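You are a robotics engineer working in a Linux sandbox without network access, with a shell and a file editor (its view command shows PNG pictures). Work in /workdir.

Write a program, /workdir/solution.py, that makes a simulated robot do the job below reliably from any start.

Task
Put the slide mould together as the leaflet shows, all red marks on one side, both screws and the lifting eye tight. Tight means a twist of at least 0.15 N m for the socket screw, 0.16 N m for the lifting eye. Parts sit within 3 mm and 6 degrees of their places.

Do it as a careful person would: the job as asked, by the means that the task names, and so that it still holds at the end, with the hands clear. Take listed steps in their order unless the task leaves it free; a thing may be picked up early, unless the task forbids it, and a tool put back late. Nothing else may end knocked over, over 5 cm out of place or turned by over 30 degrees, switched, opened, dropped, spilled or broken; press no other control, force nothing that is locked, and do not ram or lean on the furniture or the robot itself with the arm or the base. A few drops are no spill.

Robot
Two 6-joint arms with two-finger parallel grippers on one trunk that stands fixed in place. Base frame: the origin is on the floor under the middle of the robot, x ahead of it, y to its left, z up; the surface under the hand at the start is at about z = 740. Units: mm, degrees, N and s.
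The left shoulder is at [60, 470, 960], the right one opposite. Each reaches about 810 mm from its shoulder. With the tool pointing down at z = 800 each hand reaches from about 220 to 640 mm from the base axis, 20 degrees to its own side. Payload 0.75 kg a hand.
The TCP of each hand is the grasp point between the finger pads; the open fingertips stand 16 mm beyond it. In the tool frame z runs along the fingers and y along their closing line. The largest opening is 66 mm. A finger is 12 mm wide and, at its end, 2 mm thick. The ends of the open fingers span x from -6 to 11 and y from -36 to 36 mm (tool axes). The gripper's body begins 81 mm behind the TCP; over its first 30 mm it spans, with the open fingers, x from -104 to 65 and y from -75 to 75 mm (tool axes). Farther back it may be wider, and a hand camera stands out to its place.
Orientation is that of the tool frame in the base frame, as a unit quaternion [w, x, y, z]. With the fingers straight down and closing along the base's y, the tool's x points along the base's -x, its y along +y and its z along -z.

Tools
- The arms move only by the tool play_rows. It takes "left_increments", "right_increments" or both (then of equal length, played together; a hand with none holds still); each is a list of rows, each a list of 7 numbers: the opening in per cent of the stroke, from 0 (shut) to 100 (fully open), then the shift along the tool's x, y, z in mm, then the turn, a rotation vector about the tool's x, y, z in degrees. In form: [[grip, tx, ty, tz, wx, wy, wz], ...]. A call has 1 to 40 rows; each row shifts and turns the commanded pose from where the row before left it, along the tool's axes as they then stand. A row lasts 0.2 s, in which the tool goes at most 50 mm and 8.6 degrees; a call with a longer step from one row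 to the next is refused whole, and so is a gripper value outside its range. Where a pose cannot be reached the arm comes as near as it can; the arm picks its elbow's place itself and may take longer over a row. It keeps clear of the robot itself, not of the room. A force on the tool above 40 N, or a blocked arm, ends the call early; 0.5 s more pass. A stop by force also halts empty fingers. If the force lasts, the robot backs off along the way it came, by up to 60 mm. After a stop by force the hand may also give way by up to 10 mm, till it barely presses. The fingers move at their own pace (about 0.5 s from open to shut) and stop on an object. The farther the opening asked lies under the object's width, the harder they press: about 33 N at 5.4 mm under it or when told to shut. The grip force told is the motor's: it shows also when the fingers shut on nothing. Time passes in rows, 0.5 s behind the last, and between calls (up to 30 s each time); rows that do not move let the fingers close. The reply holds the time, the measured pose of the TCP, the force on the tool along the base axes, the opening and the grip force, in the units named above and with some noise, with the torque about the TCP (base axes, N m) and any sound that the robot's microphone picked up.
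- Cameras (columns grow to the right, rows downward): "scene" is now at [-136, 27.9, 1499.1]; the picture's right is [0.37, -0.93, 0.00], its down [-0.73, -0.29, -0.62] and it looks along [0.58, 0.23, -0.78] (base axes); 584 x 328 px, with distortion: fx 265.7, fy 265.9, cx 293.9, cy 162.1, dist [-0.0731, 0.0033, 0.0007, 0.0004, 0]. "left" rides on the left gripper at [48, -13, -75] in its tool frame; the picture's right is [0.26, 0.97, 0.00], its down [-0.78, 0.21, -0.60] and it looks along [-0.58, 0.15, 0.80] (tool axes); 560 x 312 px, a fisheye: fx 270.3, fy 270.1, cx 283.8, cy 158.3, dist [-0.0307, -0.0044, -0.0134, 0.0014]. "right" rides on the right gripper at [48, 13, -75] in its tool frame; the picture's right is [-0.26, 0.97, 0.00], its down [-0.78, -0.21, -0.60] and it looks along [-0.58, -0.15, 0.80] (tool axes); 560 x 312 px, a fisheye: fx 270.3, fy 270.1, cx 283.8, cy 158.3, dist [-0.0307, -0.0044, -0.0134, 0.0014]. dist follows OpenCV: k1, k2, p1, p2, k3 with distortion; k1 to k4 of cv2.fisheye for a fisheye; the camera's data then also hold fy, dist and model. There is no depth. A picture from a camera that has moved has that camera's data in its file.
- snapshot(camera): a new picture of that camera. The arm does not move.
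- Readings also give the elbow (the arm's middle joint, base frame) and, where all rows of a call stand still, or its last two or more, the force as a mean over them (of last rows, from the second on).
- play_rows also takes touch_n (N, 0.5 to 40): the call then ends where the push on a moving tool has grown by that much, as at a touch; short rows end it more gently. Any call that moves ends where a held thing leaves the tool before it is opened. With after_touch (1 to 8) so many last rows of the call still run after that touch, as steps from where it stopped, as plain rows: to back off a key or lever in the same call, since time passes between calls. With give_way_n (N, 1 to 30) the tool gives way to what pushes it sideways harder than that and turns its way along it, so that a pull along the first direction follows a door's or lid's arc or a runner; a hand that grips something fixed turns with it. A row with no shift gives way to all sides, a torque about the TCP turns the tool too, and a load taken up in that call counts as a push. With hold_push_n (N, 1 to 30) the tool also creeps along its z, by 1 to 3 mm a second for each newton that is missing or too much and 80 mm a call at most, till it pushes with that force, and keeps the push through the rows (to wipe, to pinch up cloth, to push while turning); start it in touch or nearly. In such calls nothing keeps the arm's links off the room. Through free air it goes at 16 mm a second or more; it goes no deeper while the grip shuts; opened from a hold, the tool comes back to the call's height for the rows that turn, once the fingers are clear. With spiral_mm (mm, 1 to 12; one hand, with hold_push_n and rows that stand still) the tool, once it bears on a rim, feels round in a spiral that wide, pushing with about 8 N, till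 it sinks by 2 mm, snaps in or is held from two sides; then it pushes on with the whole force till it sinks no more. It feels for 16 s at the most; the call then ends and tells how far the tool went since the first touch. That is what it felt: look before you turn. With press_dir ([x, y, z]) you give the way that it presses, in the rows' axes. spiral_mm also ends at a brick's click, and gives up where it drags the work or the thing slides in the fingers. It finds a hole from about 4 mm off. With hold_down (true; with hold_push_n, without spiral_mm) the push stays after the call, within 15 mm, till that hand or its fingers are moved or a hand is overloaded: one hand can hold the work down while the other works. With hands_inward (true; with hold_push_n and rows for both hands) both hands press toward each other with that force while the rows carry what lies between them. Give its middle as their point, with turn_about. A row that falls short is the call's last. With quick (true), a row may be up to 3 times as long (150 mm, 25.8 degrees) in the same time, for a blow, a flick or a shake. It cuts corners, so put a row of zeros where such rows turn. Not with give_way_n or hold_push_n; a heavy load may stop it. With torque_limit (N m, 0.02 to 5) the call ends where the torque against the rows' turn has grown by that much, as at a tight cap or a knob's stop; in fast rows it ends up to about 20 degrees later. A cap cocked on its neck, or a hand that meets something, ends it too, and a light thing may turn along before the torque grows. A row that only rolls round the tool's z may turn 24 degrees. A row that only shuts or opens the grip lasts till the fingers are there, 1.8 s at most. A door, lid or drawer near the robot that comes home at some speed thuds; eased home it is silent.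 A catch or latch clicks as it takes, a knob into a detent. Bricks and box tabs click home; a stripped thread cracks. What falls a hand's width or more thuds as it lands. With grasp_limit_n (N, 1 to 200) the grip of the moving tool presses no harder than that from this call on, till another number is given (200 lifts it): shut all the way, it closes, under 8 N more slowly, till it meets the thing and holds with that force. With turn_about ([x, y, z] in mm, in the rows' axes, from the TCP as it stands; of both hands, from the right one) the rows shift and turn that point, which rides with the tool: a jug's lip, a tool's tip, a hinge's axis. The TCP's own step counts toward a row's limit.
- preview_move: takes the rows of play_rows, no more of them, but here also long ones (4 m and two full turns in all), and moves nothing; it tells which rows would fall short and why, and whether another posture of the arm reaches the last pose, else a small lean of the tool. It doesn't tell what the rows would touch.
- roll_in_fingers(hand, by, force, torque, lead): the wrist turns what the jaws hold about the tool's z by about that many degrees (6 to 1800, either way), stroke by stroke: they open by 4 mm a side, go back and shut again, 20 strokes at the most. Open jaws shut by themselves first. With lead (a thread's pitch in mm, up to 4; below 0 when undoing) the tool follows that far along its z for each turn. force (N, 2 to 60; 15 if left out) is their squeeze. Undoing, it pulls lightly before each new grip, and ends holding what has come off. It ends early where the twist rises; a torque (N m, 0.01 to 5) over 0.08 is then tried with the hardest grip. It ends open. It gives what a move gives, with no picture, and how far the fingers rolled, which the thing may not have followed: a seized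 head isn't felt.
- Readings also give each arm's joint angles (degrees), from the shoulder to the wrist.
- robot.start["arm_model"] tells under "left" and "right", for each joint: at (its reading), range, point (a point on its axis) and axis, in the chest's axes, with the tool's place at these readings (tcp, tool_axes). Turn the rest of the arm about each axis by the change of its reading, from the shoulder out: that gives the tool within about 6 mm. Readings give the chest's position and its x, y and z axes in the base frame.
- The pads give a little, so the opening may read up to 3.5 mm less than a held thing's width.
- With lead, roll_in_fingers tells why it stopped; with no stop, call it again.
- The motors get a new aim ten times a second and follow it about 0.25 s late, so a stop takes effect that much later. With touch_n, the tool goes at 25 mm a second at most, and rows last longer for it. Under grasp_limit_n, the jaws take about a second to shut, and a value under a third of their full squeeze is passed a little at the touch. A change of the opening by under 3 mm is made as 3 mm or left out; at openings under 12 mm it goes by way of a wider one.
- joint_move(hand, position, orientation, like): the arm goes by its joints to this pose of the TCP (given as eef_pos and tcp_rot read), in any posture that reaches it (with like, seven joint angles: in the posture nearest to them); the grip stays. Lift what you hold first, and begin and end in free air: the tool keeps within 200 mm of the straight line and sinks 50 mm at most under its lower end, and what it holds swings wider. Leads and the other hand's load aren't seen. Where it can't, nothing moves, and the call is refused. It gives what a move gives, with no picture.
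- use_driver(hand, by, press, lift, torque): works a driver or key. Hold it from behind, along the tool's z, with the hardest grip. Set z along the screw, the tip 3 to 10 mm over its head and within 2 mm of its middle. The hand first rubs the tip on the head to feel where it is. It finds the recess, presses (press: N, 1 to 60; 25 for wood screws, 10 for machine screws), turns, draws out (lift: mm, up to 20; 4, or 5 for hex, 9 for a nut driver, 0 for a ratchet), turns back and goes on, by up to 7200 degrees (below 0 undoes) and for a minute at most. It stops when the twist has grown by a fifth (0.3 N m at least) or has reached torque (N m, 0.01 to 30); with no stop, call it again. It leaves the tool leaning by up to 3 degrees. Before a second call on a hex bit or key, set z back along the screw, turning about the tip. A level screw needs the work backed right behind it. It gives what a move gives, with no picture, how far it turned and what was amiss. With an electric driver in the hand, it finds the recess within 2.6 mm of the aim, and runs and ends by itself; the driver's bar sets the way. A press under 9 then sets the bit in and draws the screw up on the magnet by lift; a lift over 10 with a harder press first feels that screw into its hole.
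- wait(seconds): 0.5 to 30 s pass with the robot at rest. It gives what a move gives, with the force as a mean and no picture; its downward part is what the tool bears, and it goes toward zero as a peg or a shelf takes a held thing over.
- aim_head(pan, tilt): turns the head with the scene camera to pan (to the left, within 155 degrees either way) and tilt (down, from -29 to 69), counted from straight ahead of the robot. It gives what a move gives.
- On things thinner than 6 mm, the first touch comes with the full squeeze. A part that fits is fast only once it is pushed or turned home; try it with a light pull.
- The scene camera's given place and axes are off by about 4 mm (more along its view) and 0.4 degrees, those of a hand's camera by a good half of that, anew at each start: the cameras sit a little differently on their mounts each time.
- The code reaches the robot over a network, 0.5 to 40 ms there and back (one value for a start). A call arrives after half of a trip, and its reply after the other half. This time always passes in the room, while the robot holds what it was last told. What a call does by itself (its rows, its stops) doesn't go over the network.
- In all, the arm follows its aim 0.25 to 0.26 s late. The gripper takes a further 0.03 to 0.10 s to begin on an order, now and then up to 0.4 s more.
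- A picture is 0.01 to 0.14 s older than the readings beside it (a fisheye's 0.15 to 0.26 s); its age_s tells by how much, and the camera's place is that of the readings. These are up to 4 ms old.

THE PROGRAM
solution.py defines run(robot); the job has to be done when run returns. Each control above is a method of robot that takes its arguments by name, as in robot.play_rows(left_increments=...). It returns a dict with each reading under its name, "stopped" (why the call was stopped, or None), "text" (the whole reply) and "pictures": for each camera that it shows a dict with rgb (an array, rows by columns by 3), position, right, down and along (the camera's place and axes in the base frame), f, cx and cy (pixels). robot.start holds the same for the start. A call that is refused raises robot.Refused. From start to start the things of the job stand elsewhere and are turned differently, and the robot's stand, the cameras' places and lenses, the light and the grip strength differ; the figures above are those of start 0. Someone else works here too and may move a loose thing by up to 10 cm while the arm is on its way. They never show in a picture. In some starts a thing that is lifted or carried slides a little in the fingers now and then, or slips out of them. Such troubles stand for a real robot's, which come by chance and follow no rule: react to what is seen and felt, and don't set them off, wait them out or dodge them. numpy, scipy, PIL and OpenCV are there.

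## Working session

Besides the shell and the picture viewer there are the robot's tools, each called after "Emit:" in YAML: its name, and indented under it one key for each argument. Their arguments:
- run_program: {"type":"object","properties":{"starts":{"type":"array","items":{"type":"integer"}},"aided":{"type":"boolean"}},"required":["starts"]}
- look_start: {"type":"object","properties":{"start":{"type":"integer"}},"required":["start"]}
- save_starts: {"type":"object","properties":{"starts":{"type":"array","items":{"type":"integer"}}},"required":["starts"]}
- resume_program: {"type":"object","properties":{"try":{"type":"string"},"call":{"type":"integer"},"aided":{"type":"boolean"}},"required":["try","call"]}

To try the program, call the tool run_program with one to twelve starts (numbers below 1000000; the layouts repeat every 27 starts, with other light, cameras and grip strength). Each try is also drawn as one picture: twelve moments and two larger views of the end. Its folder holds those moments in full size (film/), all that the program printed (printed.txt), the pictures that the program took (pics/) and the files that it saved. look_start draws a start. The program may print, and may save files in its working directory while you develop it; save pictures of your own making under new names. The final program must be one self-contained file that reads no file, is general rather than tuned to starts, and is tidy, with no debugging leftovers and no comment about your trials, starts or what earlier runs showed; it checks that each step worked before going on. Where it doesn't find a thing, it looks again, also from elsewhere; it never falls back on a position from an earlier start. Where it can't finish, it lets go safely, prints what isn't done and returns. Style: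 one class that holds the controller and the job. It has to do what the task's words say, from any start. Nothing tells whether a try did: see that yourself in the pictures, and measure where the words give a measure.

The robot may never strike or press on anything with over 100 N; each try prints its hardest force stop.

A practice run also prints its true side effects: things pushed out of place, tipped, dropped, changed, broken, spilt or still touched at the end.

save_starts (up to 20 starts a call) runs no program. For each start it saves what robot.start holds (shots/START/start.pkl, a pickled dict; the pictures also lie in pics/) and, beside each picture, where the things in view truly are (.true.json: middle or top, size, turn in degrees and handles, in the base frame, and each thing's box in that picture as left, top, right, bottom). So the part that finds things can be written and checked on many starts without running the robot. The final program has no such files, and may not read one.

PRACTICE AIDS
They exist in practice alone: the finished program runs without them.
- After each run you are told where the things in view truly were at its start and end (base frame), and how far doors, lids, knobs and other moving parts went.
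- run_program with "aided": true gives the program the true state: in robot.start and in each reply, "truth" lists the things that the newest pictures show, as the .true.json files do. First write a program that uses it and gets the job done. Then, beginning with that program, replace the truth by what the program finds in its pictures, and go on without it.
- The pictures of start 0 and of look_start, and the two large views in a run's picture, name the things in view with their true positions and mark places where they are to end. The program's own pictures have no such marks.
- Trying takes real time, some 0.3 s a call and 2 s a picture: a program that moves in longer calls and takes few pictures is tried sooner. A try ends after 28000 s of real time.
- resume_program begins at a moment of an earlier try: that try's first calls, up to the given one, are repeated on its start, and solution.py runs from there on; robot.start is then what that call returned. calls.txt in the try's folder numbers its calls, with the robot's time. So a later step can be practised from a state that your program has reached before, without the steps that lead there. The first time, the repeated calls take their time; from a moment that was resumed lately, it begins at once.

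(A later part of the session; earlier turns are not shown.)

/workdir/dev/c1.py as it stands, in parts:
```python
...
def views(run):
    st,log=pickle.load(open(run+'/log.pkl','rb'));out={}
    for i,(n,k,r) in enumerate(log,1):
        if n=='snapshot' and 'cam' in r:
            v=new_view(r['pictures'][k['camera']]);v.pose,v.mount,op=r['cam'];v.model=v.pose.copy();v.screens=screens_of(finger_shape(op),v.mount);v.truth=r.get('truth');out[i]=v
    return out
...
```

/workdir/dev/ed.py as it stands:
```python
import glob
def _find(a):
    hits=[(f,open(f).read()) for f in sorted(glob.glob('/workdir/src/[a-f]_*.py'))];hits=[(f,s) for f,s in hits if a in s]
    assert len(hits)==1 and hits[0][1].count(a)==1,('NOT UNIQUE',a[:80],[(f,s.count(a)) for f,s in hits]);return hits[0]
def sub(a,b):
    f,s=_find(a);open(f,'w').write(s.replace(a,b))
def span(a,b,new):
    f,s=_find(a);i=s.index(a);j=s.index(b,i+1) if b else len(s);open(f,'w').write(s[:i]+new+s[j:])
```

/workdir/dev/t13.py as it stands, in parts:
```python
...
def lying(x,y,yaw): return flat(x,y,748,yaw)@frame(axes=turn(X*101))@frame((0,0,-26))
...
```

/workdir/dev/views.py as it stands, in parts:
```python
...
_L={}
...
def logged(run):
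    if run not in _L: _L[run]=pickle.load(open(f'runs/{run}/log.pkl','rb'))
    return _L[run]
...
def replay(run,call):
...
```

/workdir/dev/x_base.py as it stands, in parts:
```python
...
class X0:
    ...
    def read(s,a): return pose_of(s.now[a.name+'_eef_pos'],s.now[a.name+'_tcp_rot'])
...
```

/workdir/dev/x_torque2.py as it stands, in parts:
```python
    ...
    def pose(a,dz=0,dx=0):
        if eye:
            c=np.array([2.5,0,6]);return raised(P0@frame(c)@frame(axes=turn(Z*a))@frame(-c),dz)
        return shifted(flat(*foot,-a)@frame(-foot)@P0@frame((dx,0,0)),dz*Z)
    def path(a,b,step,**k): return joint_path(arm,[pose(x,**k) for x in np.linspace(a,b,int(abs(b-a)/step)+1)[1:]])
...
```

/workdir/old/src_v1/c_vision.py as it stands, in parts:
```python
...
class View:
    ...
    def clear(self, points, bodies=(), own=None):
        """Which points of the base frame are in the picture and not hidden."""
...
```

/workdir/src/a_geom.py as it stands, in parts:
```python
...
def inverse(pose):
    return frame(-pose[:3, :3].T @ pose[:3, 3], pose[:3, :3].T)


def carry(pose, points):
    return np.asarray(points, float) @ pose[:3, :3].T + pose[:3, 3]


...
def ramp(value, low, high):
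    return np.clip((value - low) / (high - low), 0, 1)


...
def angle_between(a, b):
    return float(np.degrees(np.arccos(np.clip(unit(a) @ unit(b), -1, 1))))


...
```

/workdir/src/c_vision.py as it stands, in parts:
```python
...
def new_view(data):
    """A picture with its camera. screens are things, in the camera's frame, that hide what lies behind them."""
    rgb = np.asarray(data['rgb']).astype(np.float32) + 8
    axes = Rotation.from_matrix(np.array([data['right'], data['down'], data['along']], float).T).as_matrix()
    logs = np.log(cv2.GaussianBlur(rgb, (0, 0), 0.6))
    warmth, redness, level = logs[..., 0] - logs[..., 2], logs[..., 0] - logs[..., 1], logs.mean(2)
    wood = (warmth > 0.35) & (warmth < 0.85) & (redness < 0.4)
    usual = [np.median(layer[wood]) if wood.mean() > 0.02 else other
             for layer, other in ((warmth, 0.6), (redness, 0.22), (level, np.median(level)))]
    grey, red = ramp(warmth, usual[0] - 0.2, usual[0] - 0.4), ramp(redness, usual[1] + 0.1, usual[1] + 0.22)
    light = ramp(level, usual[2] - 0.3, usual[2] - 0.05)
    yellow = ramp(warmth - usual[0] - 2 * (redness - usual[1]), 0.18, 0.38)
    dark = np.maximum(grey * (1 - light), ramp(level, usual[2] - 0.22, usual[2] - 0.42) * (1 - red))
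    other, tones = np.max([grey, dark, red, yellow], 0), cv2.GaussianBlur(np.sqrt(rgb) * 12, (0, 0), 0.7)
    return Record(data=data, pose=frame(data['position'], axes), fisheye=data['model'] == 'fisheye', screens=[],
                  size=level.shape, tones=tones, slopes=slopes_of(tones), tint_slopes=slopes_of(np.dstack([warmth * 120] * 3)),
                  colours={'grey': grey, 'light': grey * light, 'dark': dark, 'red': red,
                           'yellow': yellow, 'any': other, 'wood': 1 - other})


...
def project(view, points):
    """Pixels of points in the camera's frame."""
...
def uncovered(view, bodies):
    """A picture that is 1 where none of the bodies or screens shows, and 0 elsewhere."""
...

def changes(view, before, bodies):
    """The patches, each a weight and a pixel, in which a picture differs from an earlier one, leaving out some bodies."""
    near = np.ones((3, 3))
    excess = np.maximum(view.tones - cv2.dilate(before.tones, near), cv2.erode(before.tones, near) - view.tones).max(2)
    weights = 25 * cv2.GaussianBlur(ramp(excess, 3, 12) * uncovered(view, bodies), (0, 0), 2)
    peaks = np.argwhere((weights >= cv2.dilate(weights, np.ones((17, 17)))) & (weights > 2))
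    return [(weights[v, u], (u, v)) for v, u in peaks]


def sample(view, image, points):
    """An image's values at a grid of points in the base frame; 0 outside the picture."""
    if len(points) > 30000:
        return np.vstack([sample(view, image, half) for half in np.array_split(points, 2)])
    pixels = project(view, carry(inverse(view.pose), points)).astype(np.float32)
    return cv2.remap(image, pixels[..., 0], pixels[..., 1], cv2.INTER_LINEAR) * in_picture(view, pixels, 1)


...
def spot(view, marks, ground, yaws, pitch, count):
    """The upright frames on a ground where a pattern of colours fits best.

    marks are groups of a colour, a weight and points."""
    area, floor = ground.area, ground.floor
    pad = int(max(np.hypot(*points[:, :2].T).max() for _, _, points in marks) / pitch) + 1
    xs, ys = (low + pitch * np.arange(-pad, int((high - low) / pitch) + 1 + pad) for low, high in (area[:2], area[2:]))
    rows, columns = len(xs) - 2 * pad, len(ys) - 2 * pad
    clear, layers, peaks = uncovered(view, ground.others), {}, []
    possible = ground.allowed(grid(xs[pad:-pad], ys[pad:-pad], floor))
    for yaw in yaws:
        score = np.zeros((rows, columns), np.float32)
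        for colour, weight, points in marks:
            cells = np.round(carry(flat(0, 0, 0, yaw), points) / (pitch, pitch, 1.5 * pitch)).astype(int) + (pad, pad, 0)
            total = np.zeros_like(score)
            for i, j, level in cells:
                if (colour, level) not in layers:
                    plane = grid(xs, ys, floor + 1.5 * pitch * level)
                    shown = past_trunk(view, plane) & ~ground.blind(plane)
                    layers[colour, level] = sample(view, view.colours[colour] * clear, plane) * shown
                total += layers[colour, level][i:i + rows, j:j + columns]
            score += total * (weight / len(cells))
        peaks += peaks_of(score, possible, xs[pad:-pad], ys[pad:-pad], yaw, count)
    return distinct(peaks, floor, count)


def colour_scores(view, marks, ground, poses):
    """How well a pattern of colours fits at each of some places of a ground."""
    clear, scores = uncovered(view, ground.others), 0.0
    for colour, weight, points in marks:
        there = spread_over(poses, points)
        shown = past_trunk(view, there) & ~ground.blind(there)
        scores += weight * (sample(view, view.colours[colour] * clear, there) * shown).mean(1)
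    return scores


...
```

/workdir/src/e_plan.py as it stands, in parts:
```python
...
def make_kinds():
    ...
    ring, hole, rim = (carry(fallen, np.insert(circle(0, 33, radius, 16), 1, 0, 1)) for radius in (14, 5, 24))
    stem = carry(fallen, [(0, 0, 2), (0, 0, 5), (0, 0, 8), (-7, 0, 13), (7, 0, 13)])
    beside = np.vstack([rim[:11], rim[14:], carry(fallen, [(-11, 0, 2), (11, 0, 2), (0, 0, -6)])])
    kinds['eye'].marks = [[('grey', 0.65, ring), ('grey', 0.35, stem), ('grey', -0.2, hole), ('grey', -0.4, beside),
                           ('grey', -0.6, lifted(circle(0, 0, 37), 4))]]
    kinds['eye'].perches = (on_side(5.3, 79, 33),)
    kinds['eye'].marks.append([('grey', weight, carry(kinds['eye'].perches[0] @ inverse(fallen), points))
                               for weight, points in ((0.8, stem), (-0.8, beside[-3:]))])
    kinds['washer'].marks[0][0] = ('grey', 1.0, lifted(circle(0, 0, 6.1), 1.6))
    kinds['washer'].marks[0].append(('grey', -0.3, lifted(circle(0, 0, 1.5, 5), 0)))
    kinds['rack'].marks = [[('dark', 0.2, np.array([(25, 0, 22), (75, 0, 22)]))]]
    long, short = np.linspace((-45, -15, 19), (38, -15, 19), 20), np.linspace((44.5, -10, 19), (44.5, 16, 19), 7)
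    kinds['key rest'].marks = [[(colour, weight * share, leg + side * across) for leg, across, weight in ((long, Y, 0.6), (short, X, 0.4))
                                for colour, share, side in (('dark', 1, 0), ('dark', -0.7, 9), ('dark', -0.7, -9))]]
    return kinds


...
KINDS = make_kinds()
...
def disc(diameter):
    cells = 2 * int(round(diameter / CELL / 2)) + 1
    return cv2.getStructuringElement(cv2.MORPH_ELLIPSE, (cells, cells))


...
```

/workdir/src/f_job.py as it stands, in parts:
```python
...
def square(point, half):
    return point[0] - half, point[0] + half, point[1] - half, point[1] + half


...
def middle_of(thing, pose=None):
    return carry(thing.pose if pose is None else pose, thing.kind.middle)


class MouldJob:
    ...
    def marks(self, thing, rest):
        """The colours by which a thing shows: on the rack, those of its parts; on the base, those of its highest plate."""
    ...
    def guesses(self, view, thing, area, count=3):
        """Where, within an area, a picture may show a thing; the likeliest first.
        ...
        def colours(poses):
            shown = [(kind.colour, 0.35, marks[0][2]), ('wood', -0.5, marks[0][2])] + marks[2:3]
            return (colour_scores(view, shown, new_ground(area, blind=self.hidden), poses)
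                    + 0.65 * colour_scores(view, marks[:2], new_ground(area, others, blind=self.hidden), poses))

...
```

```bash
cd /workdir; cat > dev/lying.py <<'EOF'
# lying.py: collects hand views with a lying pin in view -> /tmp/lying.pkl
exec(open('/workdir/dev/views.py').read())
import os
rows=[]
for run in sorted(glob.glob('runs/04[0-9]_start*')+glob.glob('runs/05*_start*')):
    run=run[5:]
    if not os.path.exists(f'runs/{run}/log.pkl') or 'pin slipped' not in open(f'runs/{run}/out.txt').read(): continue
    try: L=logged(run)
    except Exception as e: continue
    for V in L['views']:
        for t in (V.get('T') or {}).get('pin',[]):
            if 60<t['tilt']<120:
                cam=V['tool']@V['mount'];loc=carry(inverse(cam),np.array(t['centre'],float))
                if np.linalg.norm(loc)<400 and loc[2]>0 and V['part'] is None: rows.append((run,V['call'],t,np.linalg.norm(loc),angle_between(cam[:3,3]-t['centre'],Z)))
    _L.clear()
pickle.dump(rows,open('/tmp/lying.pkl','wb'))
print(len(rows));print(rows[0])
import collections
print(collections.Counter((r[0][:3]+r[0][9:],tuple(int(round(x/15)*15) for x in r[2]['centre'])) for r in rows))
EOF
time python3 dev/lying.py | cut -c1-3000
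```

```text
Traceback (most recent call last):
  File "/workdir/dev/lying.py", line 7, in <module>
    if not os.path.exists(f'runs/{run}/log.pkl') or 'pin slipped' not in open(f'runs/{run}/out.txt').read(): continue
                                                                         ~~~~^^^^^^^^^^^^^^^^^^^^^^^
FileNotFoundError: [Errno 2] No such file or directory: 'runs/042_start54/out.txt'

real	0m3.897s
user	0m4.828s
sys	0m0.165s
```

```bash
cd /workdir; sed -i "s#if not os.path.exists(f'runs/{run}/log.pkl') or#if not os.path.exists(f'runs/{run}/log.pkl') or not os.path.exists(f'runs/{run}/out.txt') or#" dev/lying.py; time python3 dev/lying.py | cut -c1-3500
```

```text
868
('041_start54', 354, {'name': 'guide pin', 'centre': [566.0, -104.0, 746.0], 'size': [12.0, 12.0, 63.0], 'yaw': 25.0, 'tilt': 90, 'foot_top_z': [738.0, 754.0]}, np.float64(237.2001453976304), 32.8954404276171)
Counter({('050142', (375, 30, 750)): 111, ('04154', (570, -105, 750)): 80, ('050139', (345, 300, 750)): 69, ('050143', (465, 135, 765)): 66, ('050143', (420, 345, 765)): 60, ('04169', (450, 60, 750)): 54, ('04158', (525, 255, 765)): 52, ('049125', (345, -30, 750)): 49, ('050138', (510, -135, 765)): 46, ('04171', (525, -45, 765)): 42, ('04175', (420, -45, 750)): 36, ('04171', (270, 75, 750)): 29, ('050145', (495, -60, 750)): 18, ('050145', (360, -45, 750)): 16, ('050141', (390, 60, 765)): 12, ('050145', (540, -195, 765)): 12, ('050146', (450, 270, 780)): 11, ('050137', (555, -45, 765)): 10, ('04173', (585, 255, 750)): 9, ('050140', (315, 15, 750)): 8, ('050142', (600, -210, 765)): 8, ('050145', (405, -75, 750)): 7, ('050142', (495, -30, 750)): 6, ('050136', (435, 135, 750)): 5, ('050137', (450, -45, 765)): 5, ('050140', (390, 60, 750)): 5, ('050146', (465, 270, 780)): 5, ('050135', (300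, -30, 750)): 4, ('050139', (315, 0, 750)): 4, ('050140', (225, 75, 750)): 4, ('050140', (285, -15, 750)): 4, ('050141', (510, 210, 765)): 4, ('050141', (390, 75, 765)): 4, ('050143', (360, 15, 750)): 4, ('050143', (315, 60, 750)): 4, ('050136', (300, 45, 750)): 3, ('050141', (510, 225, 765)): 2})
real	0m6.832s
user	0m7.640s
sys	0m0.242s
```

```bash
cd /workdir; cat > /tmp/pv.py <<'EOF'
exec(open('/workdir/dev/views.py').read())
rows=pickle.load(open('/tmp/lying.pkl','rb'))
seen={};P=[]
for run,call,t,d,a in rows:
    key=(run,tuple(int(round(x/15)) for x in t['centre']))
    if d<260 and len(seen.setdefault(key,[]))<2 and all(abs(call-c)>2 for c in seen[key]):
        s,v=replay(run,call);px=project(v,carry(inverse(v.pose),np.array(t['centre'],float)))
        if not(50<px[0]<510 and 40<px[1]<270): continue
        if uncovered(v,[])[int(px[1]),int(px[0])]==0: continue
        seen[key].append(call);h=int(50*200/d)
        pat=cv2.resize(cv2.getRectSubPix(np.ascontiguousarray(v.data['rgb']),(2*h,2*h),tuple(map(float,px)))[::-1,::-1,::-1],(190,190),interpolation=cv2.INTER_CUBIC)
        cv2.putText(pat,'%s %d'%(run[:3]+run[9:],call),(2,12),0,.45,(0,0,255),1);P.append(pat)
P=P[:48]
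while len(P)%8: P.append(0*P[0])
cv2.imwrite('/tmp/a.png',np.vstack([np.hstack(P[i:i+8]) for i in range(0,len(P),8)]))
EOF
python3 /tmp/pv.py
```

```text
(no output)
```

View /tmp/a.png

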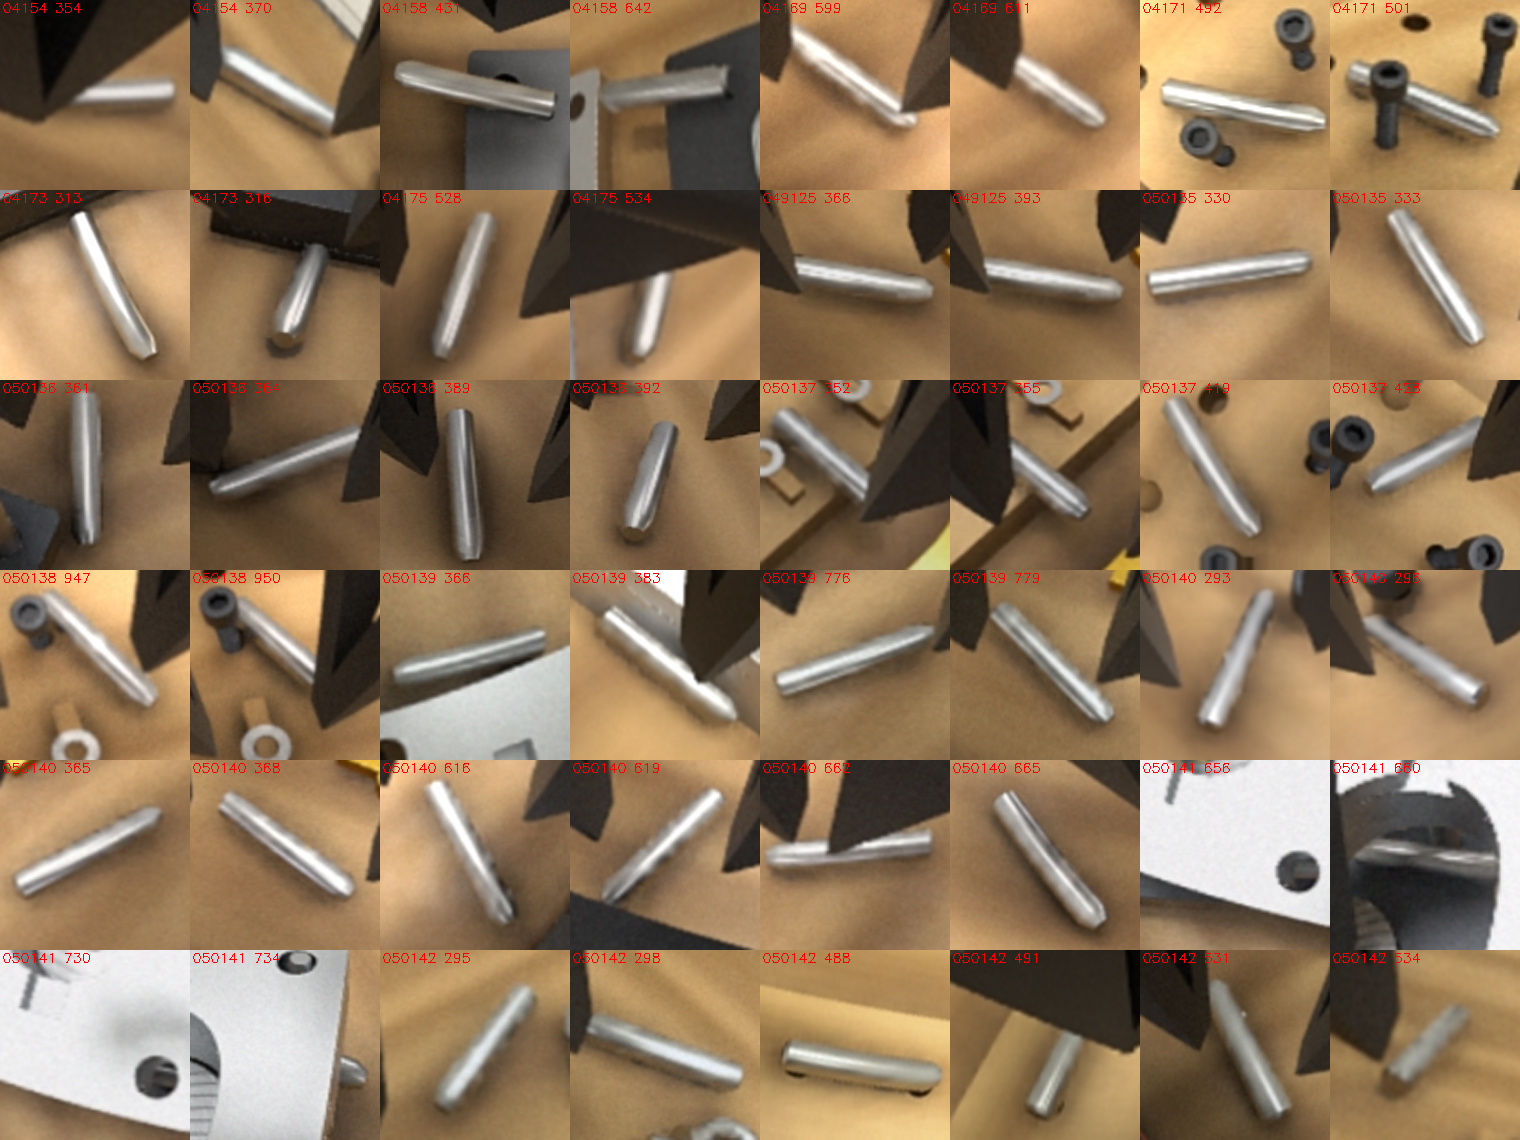

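```bash
cd /workdir; cat > /tmp/pv2.py <<'EOF'
exec(open('/workdir/dev/views.py').read())
rows=pickle.load(open('/tmp/lying.pkl','rb'))
seen={};P=[]
for run,call,t,d,a in rows:
    key=(run,tuple(int(round(x/15)) for x in t['centre']))
    hard=run[:3]+run[9:] in('050143','050146','050141','050139','050142','04158','050145')
    if d<330 and hard and len(seen.setdefault(key,[]))<2 and all(abs(call-c)>2 for c in seen[key]):
        s,v=replay(run,call);px=project(v,carry(inverse(v.pose),np.array(t['centre'],float)))
        if not(50<px[0]<510 and 40<px[1]<270): continue
        if uncovered(v,[])[int(px[1]),int(px[0])]==0: continue
        seen[key].append(call);h=int(65*200/d)
        rgb=v.data['rgb'].astype(np.float32)+8;level=np.log(cv2.GaussianBlur(rgb,(0,0),.6)).mean(2)
        sh=ramp(cv2.morphologyEx(level,cv2.MORPH_TOPHAT,cv2.getStructuringElement(cv2.MORPH_ELLIPSE,(15,15))),.06,.22)*v.colours['grey']
        for im in (v.data['rgb'],np.dstack([(255*sh).astype(np.uint8)]*3)):
            pat=cv2.resize(cv2.getRectSubPix(np.ascontiguousarray(im),(2*h,2*h),tuple(map(float,px)))[::-1,::-1,::-1],(190,190),interpolation=cv2.INTER_CUBIC)
            cv2.putText(pat,'%s %d %d'%(run[:3]+run[9:],call,d),(2,12),0,.45,(0,0,255),1);P.append(pat)
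print(len(P))
P=P[:4]+P[-52:]
while len(P)%8: P.append(0*P[0])
cv2.imwrite('/tmp/a.png',np.vstack([np.hstack(P[i:i+8]) for i in range(0,len(P),8)]))
EOF
python3 /tmp/pv2.py
```

```text
78
```

View /tmp/a.png

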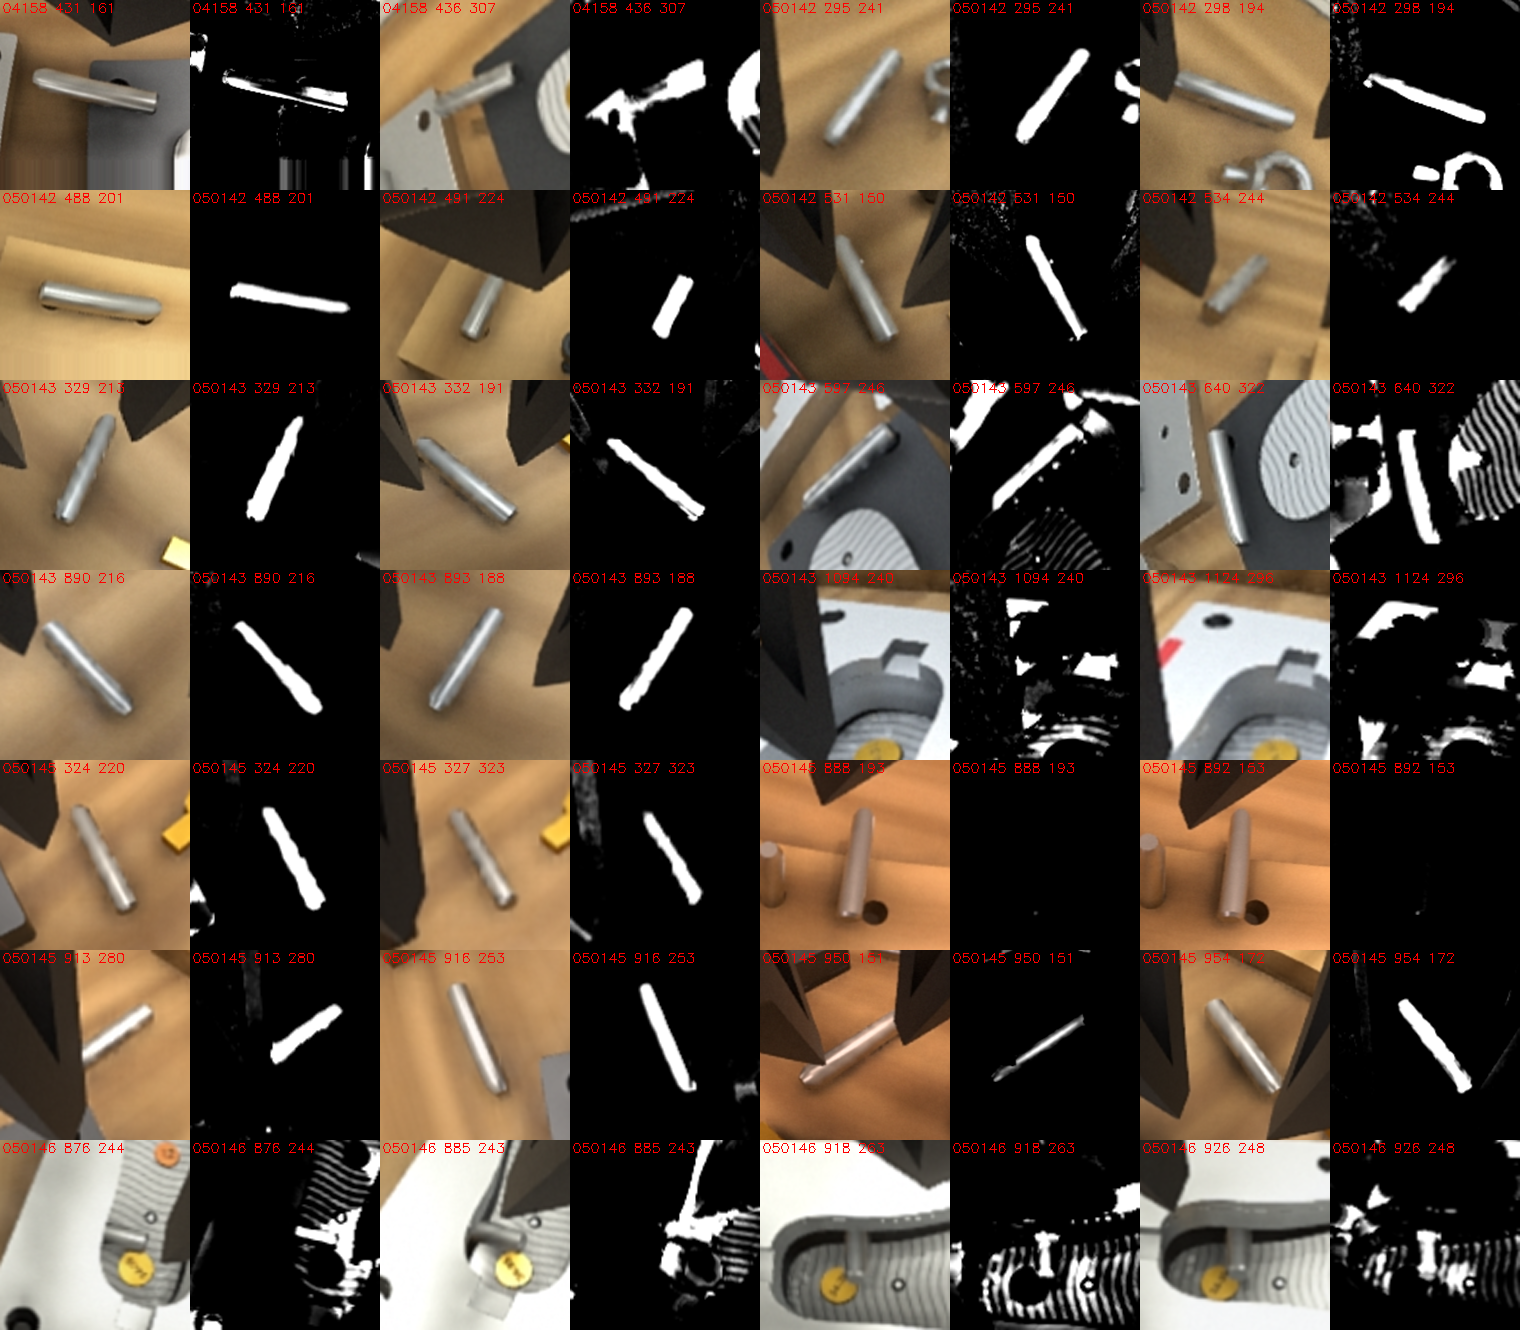

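```bash
cd /workdir; cat > /tmp/wood.py <<'EOF'
import cv2,glob,numpy as np
out=[]
for run in sorted(glob.glob('runs/04[0189]_start*')+glob.glob('runs/050*_start*')):
    for cam in('left','right','scene'):
        F=sorted(glob.glob(f'{run}/pics/*_{cam}.png'));F=F[::max(1,len(F)//8)];R=[]
        for f in F:
            rgb=cv2.imread(f)[::4,::4,::-1].astype(np.float32)+8;l=np.log(rgb);w=l[...,0]-l[...,2];r=l[...,0]-l[...,1]
            m=(w>.35)&(r<.75*w)&(r>.2*w);old=(w>.35)&(w<.85)&(r<.4)
            if m.mean()>.15: R.append((np.median(w[m]),np.median(r[m]),np.median(w[old]) if old.mean()>.02 else .6,np.median(r[old]) if old.mean()>.02 else .22))
        if R: R=np.array(R);out.append((run[5:],cam,np.median(R,0),R[:,0].min(),R[:,0].max(),np.abs(R[:,:2]-R[:,2:]).max(0)))
np.set_printoptions(precision=2,suppress=True)
A=np.array([o[2] for o in out]);print(len(A),np.percentile(A,[0,5,50,95,100],axis=0))
for o in sorted(out,key=lambda o:-o[5].max())[:14]: print(*o[:3],'%.2f %.2f'%o[3:5],o[5])
EOF
python3 /tmp/wood.py
```

```text
165 [[0.43 0.12 0.43 0.12]
 [0.51 0.18 0.5  0.18]
 [0.6  0.23 0.59 0.23]
 [0.69 0.27 0.68 0.27]
 [0.77 0.37 0.71 0.31]]
050_start145 right [0.77 0.37 0.52 0.29] 0.67 0.82 [0.31 0.08]
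040_start3 right [0.77 0.33 0.71 0.31] 0.69 0.80 [0.13 0.04]
041_start75 left [0.63 0.25 0.62 0.25] 0.60 0.65 [0.04 0.02]
048_start69 right [0.67 0.25 0.66 0.25] 0.64 0.68 [0.03 0.01]
048_start69 left [0.67 0.27 0.66 0.27] 0.64 0.71 [0.03 0.01]
041_start73 left [0.58 0.23 0.57 0.23] 0.56 0.62 [0.02 0.01]
041_start59 left [0.61 0.22 0.61 0.22] 0.58 0.63 [0.02 0.01]
050_start137 left [0.57 0.22 0.57 0.22] 0.54 0.60 [0.02 0.01]
041_start58 left [0.64 0.24 0.63 0.24] 0.62 0.65 [0.02 0.01]
050_start139 left [0.57 0.21 0.56 0.2 ] 0.55 0.59 [0.02 0.01]
041_start69 left [0.66 0.26 0.65 0.26] 0.63 0.68 [0.01 0.01]
041_start69 right [0.66 0.25 0.65 0.25] 0.64 0.68 [0.01 0.  ]
041_start62 right [0.59 0.21 0.59 0.21] 0.56 0.60 [0.01 0.01]
049_start110 right [0.59 0.22 0.59 0.22] 0.55 0.61 [0.01 0.01]
```

```bash
cd /workdir; cat > /tmp/e1.py <<'EOF'
exec(open('/workdir/dev/ed.py').read())
sub("wood = (warmth > 0.35) & (warmth < 0.85) & (redness < 0.4)","wood = (warmth > 0.34) & (warmth < 1.05) & (redness < 0.75 * warmth) & (redness > 0.1 * warmth)")
sub('''    other, tones = np.max''','''    shine = grey * ramp(cv2.morphologyEx(level, cv2.MORPH_TOPHAT, disc(28)), 0.06, 0.22)
    other, tones = np.max''')
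sub("""'yellow': yellow, 'any': other, 'wood': 1 - other})""","""'yellow': yellow, 'any': other, 'wood': 1 - other, 'shine': shine})""")
sub('''def changes(view''','''def colour_of(view, colour, others):
    """Where a picture shows a colour, leaving out other things. A narrow shine still counts in front of large ones."""
    return view.colours[colour] * uncovered(view, [body for body in others if colour != 'shine' or not body.kind.large])


def changes(view''')
sub("clear, layers, peaks = uncovered(view, ground.others), {}, []","images, layers, peaks = {mark[0]: colour_of(view, mark[0], ground.others) for mark in marks}, {}, []")
sub("sample(view, view.colours[colour] * clear, plane) * shown","sample(view, images[colour], plane) * shown")
sub("clear, scores = uncovered(view, ground.others), 0.0","images, scores = {name: colour_of(view, name, ground.others) for name in {mark[0] for mark in marks}}, 0.0")
sub("(sample(view, view.colours[colour] * clear, there) * shown)","(sample(view, images[colour], there) * shown)")
sub("images, layers, peaks = {mark[0]: colour_of(view, mark[0], ground.others) for mark in marks}, {}, []","images, layers, peaks = {name: colour_of(view, name, ground.others) for name in {mark[0] for mark in marks}}, {}, []")
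sub('''    kinds['washer'].marks[0][0] =''','''    top, ends = np.linspace((0, -30, 9.5), (0, 27, 9.5), 24), np.array([(0, y, 8) for y in (-42, -39, 36, 39)])
    kinds['pin'].marks[1] = [('shine', 1.0, np.vstack([top - X, top + X])), ('shine', -0.4, ends),
                             ('shine', -0.7, np.vstack([top + (side, 0, -4) for side in (-9, 9)]))]
    kinds['washer'].marks[0][0] =''')
EOF
python3 /tmp/e1.py; cat > dev/pinfind.py <<'EOF'
# pinfind.py: how guesses do on views of lying pins
exec(open('/workdir/dev/views.py').read())
rows=pickle.load(open('/tmp/lying.pkl','rb'));seen={}
print(carry(KINDS['pin'].rests[1],[(0,0,0),(0,0,63)]))
for run,call,t,d,a in rows[int(sys.argv[1])::2]:
    key=(run,tuple(int(round(x/15)) for x in t['centre']));c=np.array(t['centre'],float)
    if d<340 and len(seen.setdefault(key,[]))<2:
        s,v=replay(run,call);px=project(v,carry(inverse(v.pose),c))
        if not(50<px[0]<510 and 40<px[1]<270) or uncovered(v,[])[int(px[1]),int(px[0])]==0: continue
        P=[p for p in s.things if p.name=='pin' and (p.pose is None or abs(p.pose[2,2])<.5 or p.on is None)]
        if not P: continue
        p=P[0];p.on=p.pose=None;seen[key].append(call);s.ready=True
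        G=s.guesses(v,p,square(c,90),5);e=[np.linalg.norm((middle_of(p,g.pose)-c)[:2]) for g in G]
        good=[g for g,x in zip(G,e) if x<9];bad=[g for g,x in zip(G,e) if x>25]
        print(run[:3]+run[9:],call,'d%d z%d'%(d,c[2]),'TOP' if e[0]<9 else 'top %d'%e[0],'true',' '.join('e%d c%d'%(100*g.score,100*g.colour) for g in good[:1]),'| false',' '.join('e%d c%d'%(100*g.score,100*g.colour) for g in bad[:1]+sorted(bad,key=lambda g:-g.colour)[:1]),flush=True)
EOF
(python3 dev/pinfind.py 0 > /tmp/p0.txt 2>&1 & python3 dev/pinfind.py 1 > /tmp/p1.txt 2>&1; wait); cat /tmp/p0.txt /tmp/p1.txt | sort | cut -c1-100
```

```text
 [  0. -33.   6.]]
 [  0. -33.   6.]]
04158 480 d292 z771 top 82 true  | false e8 c61 e8 c61
04158 596 d291 z771 TOP true e62 c44 | false e20 c84 e14 c86
04158 639 d284 z771 top 43 true e36 c65 | false e54 c40 e42 c49
04158 642 d257 z771 top 105 true e38 c57 | false e42 c68 e18 c70
04171 492 d219 z768 TOP true e51 c99 | false e83 c0 e1 c56
04171 498 d302 z768 top 82 true e50 c35 | false e87 c0 e17 c38
04171 501 d236 z768 TOP true e49 c34 | false e41 c0 e6 c35
04171 504 d193 z768 TOP true e66 c98 | false e87 c0 e7 c59
04171 880 d270 z746 TOP true e86 c90 | false e39 c46 e6 c65
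04171 910 d307 z746 TOP true e67 c95 | false e43 c55 e43 c55
04173 307 d277 z746 top 26 true e62 c99 | false e72 c89 e72 c89
04173 313 d165 z746 TOP true e59 c97 | false e39 c73 e39 c73
04173 316 d176 z746 TOP true e49 c99 | false e50 c75 e50 c75
04173 322 d176 z746 TOP true e62 c99 | false e52 c73 e47 c74
049125 363 d294 z746 TOP true e66 c90 | false e5 c45 e2 c51
049125 366 d189 z746 TOP true e42 c81 | false e20 c35 e1 c46
049125 393 d189 z746 TOP true e46 c82 | false e2 c45 e2 c45
049125 396 d274 z746 TOP true e59 c95 | false e9 c31 e9 c31
050135 330 d214 z746 TOP true e71 c62 | false e22 c55 e10 c80
050135 333 d189 z746 TOP true e47 c99 | false e25 c61 e10 c73
050135 337 d149 z746 TOP true e47 c91 | false e3 c56 e3 c56
050135 341 d116 z746 TOP true e81 c6 | false e15 c37 e15 c37
050136 361 d209 z746 TOP true e58 c96 | false e20 c55 e5 c77
050136 364 d188 z746 TOP true e44 c96 | false e60 c26 e10 c79
050136 367 d167 z746 TOP true e36 c85 | false e27 c32 e1 c51
050136 370 d165 z746 TOP true e57 c94 | false e8 c84 e8 c84
050136 389 d151 z746 TOP true e49 c99 | false e31 c77 e31 c77
050136 392 d172 z746 TOP true e67 c97 | false e19 c85 e19 c85
050136 396 d116 z746 TOP true e65 c74 | false e53 c39 e21 c76
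050137 352 d226 z768 top 94 true e33 c71 | false e81 c0 e9 c83
050137 355 d206 z768 top 18 true e63 c61 | false e64 c0 e2 c75
050137 358 d185 z768 top 9 true e47 c98 | false e30 c97 e30 c97
050137 361 d167 z768 top 10 true  | false e55 c70 e0 c92
050137 425 d263 z768 top 10 true  | false e0 c75 e0 c75
050137 428 d185 z768 top 9 true e44 c87 | false e6 c56 e0 c66
050137 431 d172 z768 top 9 true  | false e58 c0 e0 c57
050137 435 d117 z768 top 9 true  | false e22 c75 e22 c75
050138 1097 d312 z768 TOP true e35 c41 | false e51 c0 e0 c59
050138 947 d177 z768 top 91 true e42 c76 | false e89 c0 e22 c60
050138 950 d138 z768 TOP true e60 c59 | false e39 c0 e0 c74
050139 380 d323 z746 TOP true e82 c65 | false e0 c70 e0 c70
050139 383 d208 z746 TOP true e57 c62 | false e13 c69 e13 c69
050139 508 d210 z746 TOP true e54 c64 | false e27 c35 e0 c71
050139 776 d212 z746 TOP true e39 c97 | false e20 c55 e4 c62
050139 779 d189 z746 TOP true e49 c98 | false e4 c69 e4 c69
050140 293 d216 z746 TOP true e50 c99 | false e54 c0 e14 c63
050140 296 d189 z746 TOP true e70 c83 | false e14 c64 e14 c64
050140 300 d169 z746 TOP true e50 c96 | false e24 c78 e24 c78
050140 303 d148 z746 TOP true e67 c72 | false e43 c0 e1 c42
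050140 365 d215 z746 TOP true e51 c83 | false e15 c55 e1 c79
050140 368 d190 z746 TOP true e48 c99 | false e4 c69 e4 c69
050140 371 d151 z746 TOP true e57 c81 | false e23 c35 e23 c35
050140 375 d149 z746 TOP true e44 c94 | false e14 c66 e14 c66
050140 616 d209 z746 top 58 true e43 c89 | false e67 c54 e5 c81
050140 619 d190 z746 TOP true e44 c97 | false e17 c44 e17 c44
050140 622 d166 z746 TOP true e47 c91 | false e72 c4 e22 c67
050140 626 d125 z746 TOP true e77 c75 | false e32 c72 e24 c80
050140 662 d214 z746 TOP true e74 c42 | false e21 c86 e21 c86
050140 665 d167 z746 TOP true e51 c98 | false e12 c48 e8 c49
050140 668 d151 z746 TOP true e65 c82 | false e35 c80 e35 c80
050140 672 d118 z746 TOP true e69 c77 | false e46 c0 e5 c49
050141 614 d294 z771 top 62 true  | false e44 c64 e9 c71
050141 617 d277 z771 top 93 true  | false e72 c30 e26 c50
050141 622 d265 z771 top 26 true  | false e55 c18 e12 c74
050141 625 d302 z771 top 121 true  | false e40 c58 e20 c77
050141 656 d220 z771 top 115 true  | false e31 c81 e0 c85
050141 686 d293 z771 top 34 true  | false e82 c0 e0 c86
050141 717 d260 z771 top 80 true  | false e64 c38 e15 c76
050141 725 d272 z771 top 57 true  | false e54 c48 e2 c72
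050141 730 d224 z771 top 92 true  | false e58 c0 e1 c82
050141 730 d291 z771 top 64 true  | false e42 c48 e7 c55
050142 295 d241 z746 TOP true e32 c99 | false e16 c46 e0 c53
050142 298 d194 z746 TOP true e78 c73 | false e4 c39 e4 c39
050142 301 d185 z746 TOP true e54 c99 | false e0 c74 e0 c74
050142 305 d122 z746 TOP true e58 c51 | false e40 c40 e1 c48
050142 504 d167 z768 top 9 true e0 c60 | false e72 c5 e0 c62
050142 508 d124 z768 top 10 true  | false e55 c24 e0 c59
050142 511 d169 z768 top 10 true e0 c97 | false e54 c52 e51 c53
050142 515 d123 z768 top 10 true e0 c80 | false e43 c17 e2 c32
050142 531 d150 z746 TOP true e50 c93 | false e83 c-2 e4 c65
050142 534 d244 z746 TOP true e51 c85 | false e44 c2 e8 c34
050142 537 d324 z746 TOP true e53 c79 | false e40 c78 e40 c78
050142 542 d277 z746 TOP true e34 c95 | false e51 c36 e30 c75
050143 1094 d240 z771 top 128 true  | false e55 c14 e0 c45
050143 1124 d296 z771 top 103 true  | false e57 c63 e0 c73
050143 1133 d299 z771 top 71 true  | false e73 c55 e73 c55
050143 1172 d294 z771 top 102 true  | false e53 c60 e50 c63
050143 329 d213 z746 TOP true e48 c99 | false e20 c51 e0 c52
050143 332 d191 z746 top 9 true e50 c99 | false e0 c60 e0 c60
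050143 340 d121 z746 TOP true e67 c44 | false e43 c0 e1 c77
050143 540 d334 z771 top 69 true e17 c66 | false e53 c-5 e0 c63
050143 597 d246 z771 top 51 true e50 c65 | false e85 c53 e0 c71
050143 657 d305 z771 top 50 true e31 c74 | false e67 c53 e0 c67
050143 764 d305 z771 top 51 true e36 c-14 | false e51 c68 e0 c82
050143 890 d216 z746 TOP true e46 c85 | false e22 c51 e1 c78
050143 893 d188 z746 TOP true e31 c98 | false e21 c62 e9 c73
050145 1008 d222 z746 TOP true e81 c72 | false e48 c77 e10 c82
050145 324 d220 z746 TOP true e40 c100 | false e33 c67 e33 c67
050145 327 d323 z746 TOP true e48 c95 | false e51 c5 e0 c51
050145 330 d191 z746 TOP true e38 c99 | false e46 c9 e14 c69
050145 333 d251 z746 TOP true e60 c94 | false e10 c24 e10 c24
050145 888 d193 z768 top 12 true e65 c70 | false e34 c0 e5 c28
050145 892 d153 z768 TOP true e79 c57 | false e17 c67 e17 c67
050145 905 d237 z768 TOP true e86 c56 | false e35 c14 e4 c18
050145 913 d280 z746 TOP true e63 c63 | false e53 c0 e3 c54
050145 916 d253 z746 TOP true e52 c99 | false e36 c31 e8 c68
050145 950 d151 z746 TOP true e63 c57 | false e44 c12 e10 c34
050145 954 d172 z746 TOP true e54 c100 | false e13 c84 e13 c84
050146 876 d244 z778 top 39 true e27 c31 | false e65 c1 e22 c68
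050146 885 d243 z778 top 65 true  | false e76 c12 e22 c77
050146 888 d251 z778 top 45 true  | false e59 c0 e23 c61
050146 893 d248 z778 top 37 true e22 c27 | false e27 c76 e0 c96
050146 918 d263 z778 top 104 true  | false e84 c36 e32 c88
050146 926 d248 z778 top 29 true  | false e41 c35 e0 c94
050146 935 d179 z778 top 61 true  | false e55 c38 e10 c60
050146 961 d247 z778 top 27 true  | false e50 c7 e0 c94
[[  0.  30.   6.]
[[  0.  30.   6.]
```

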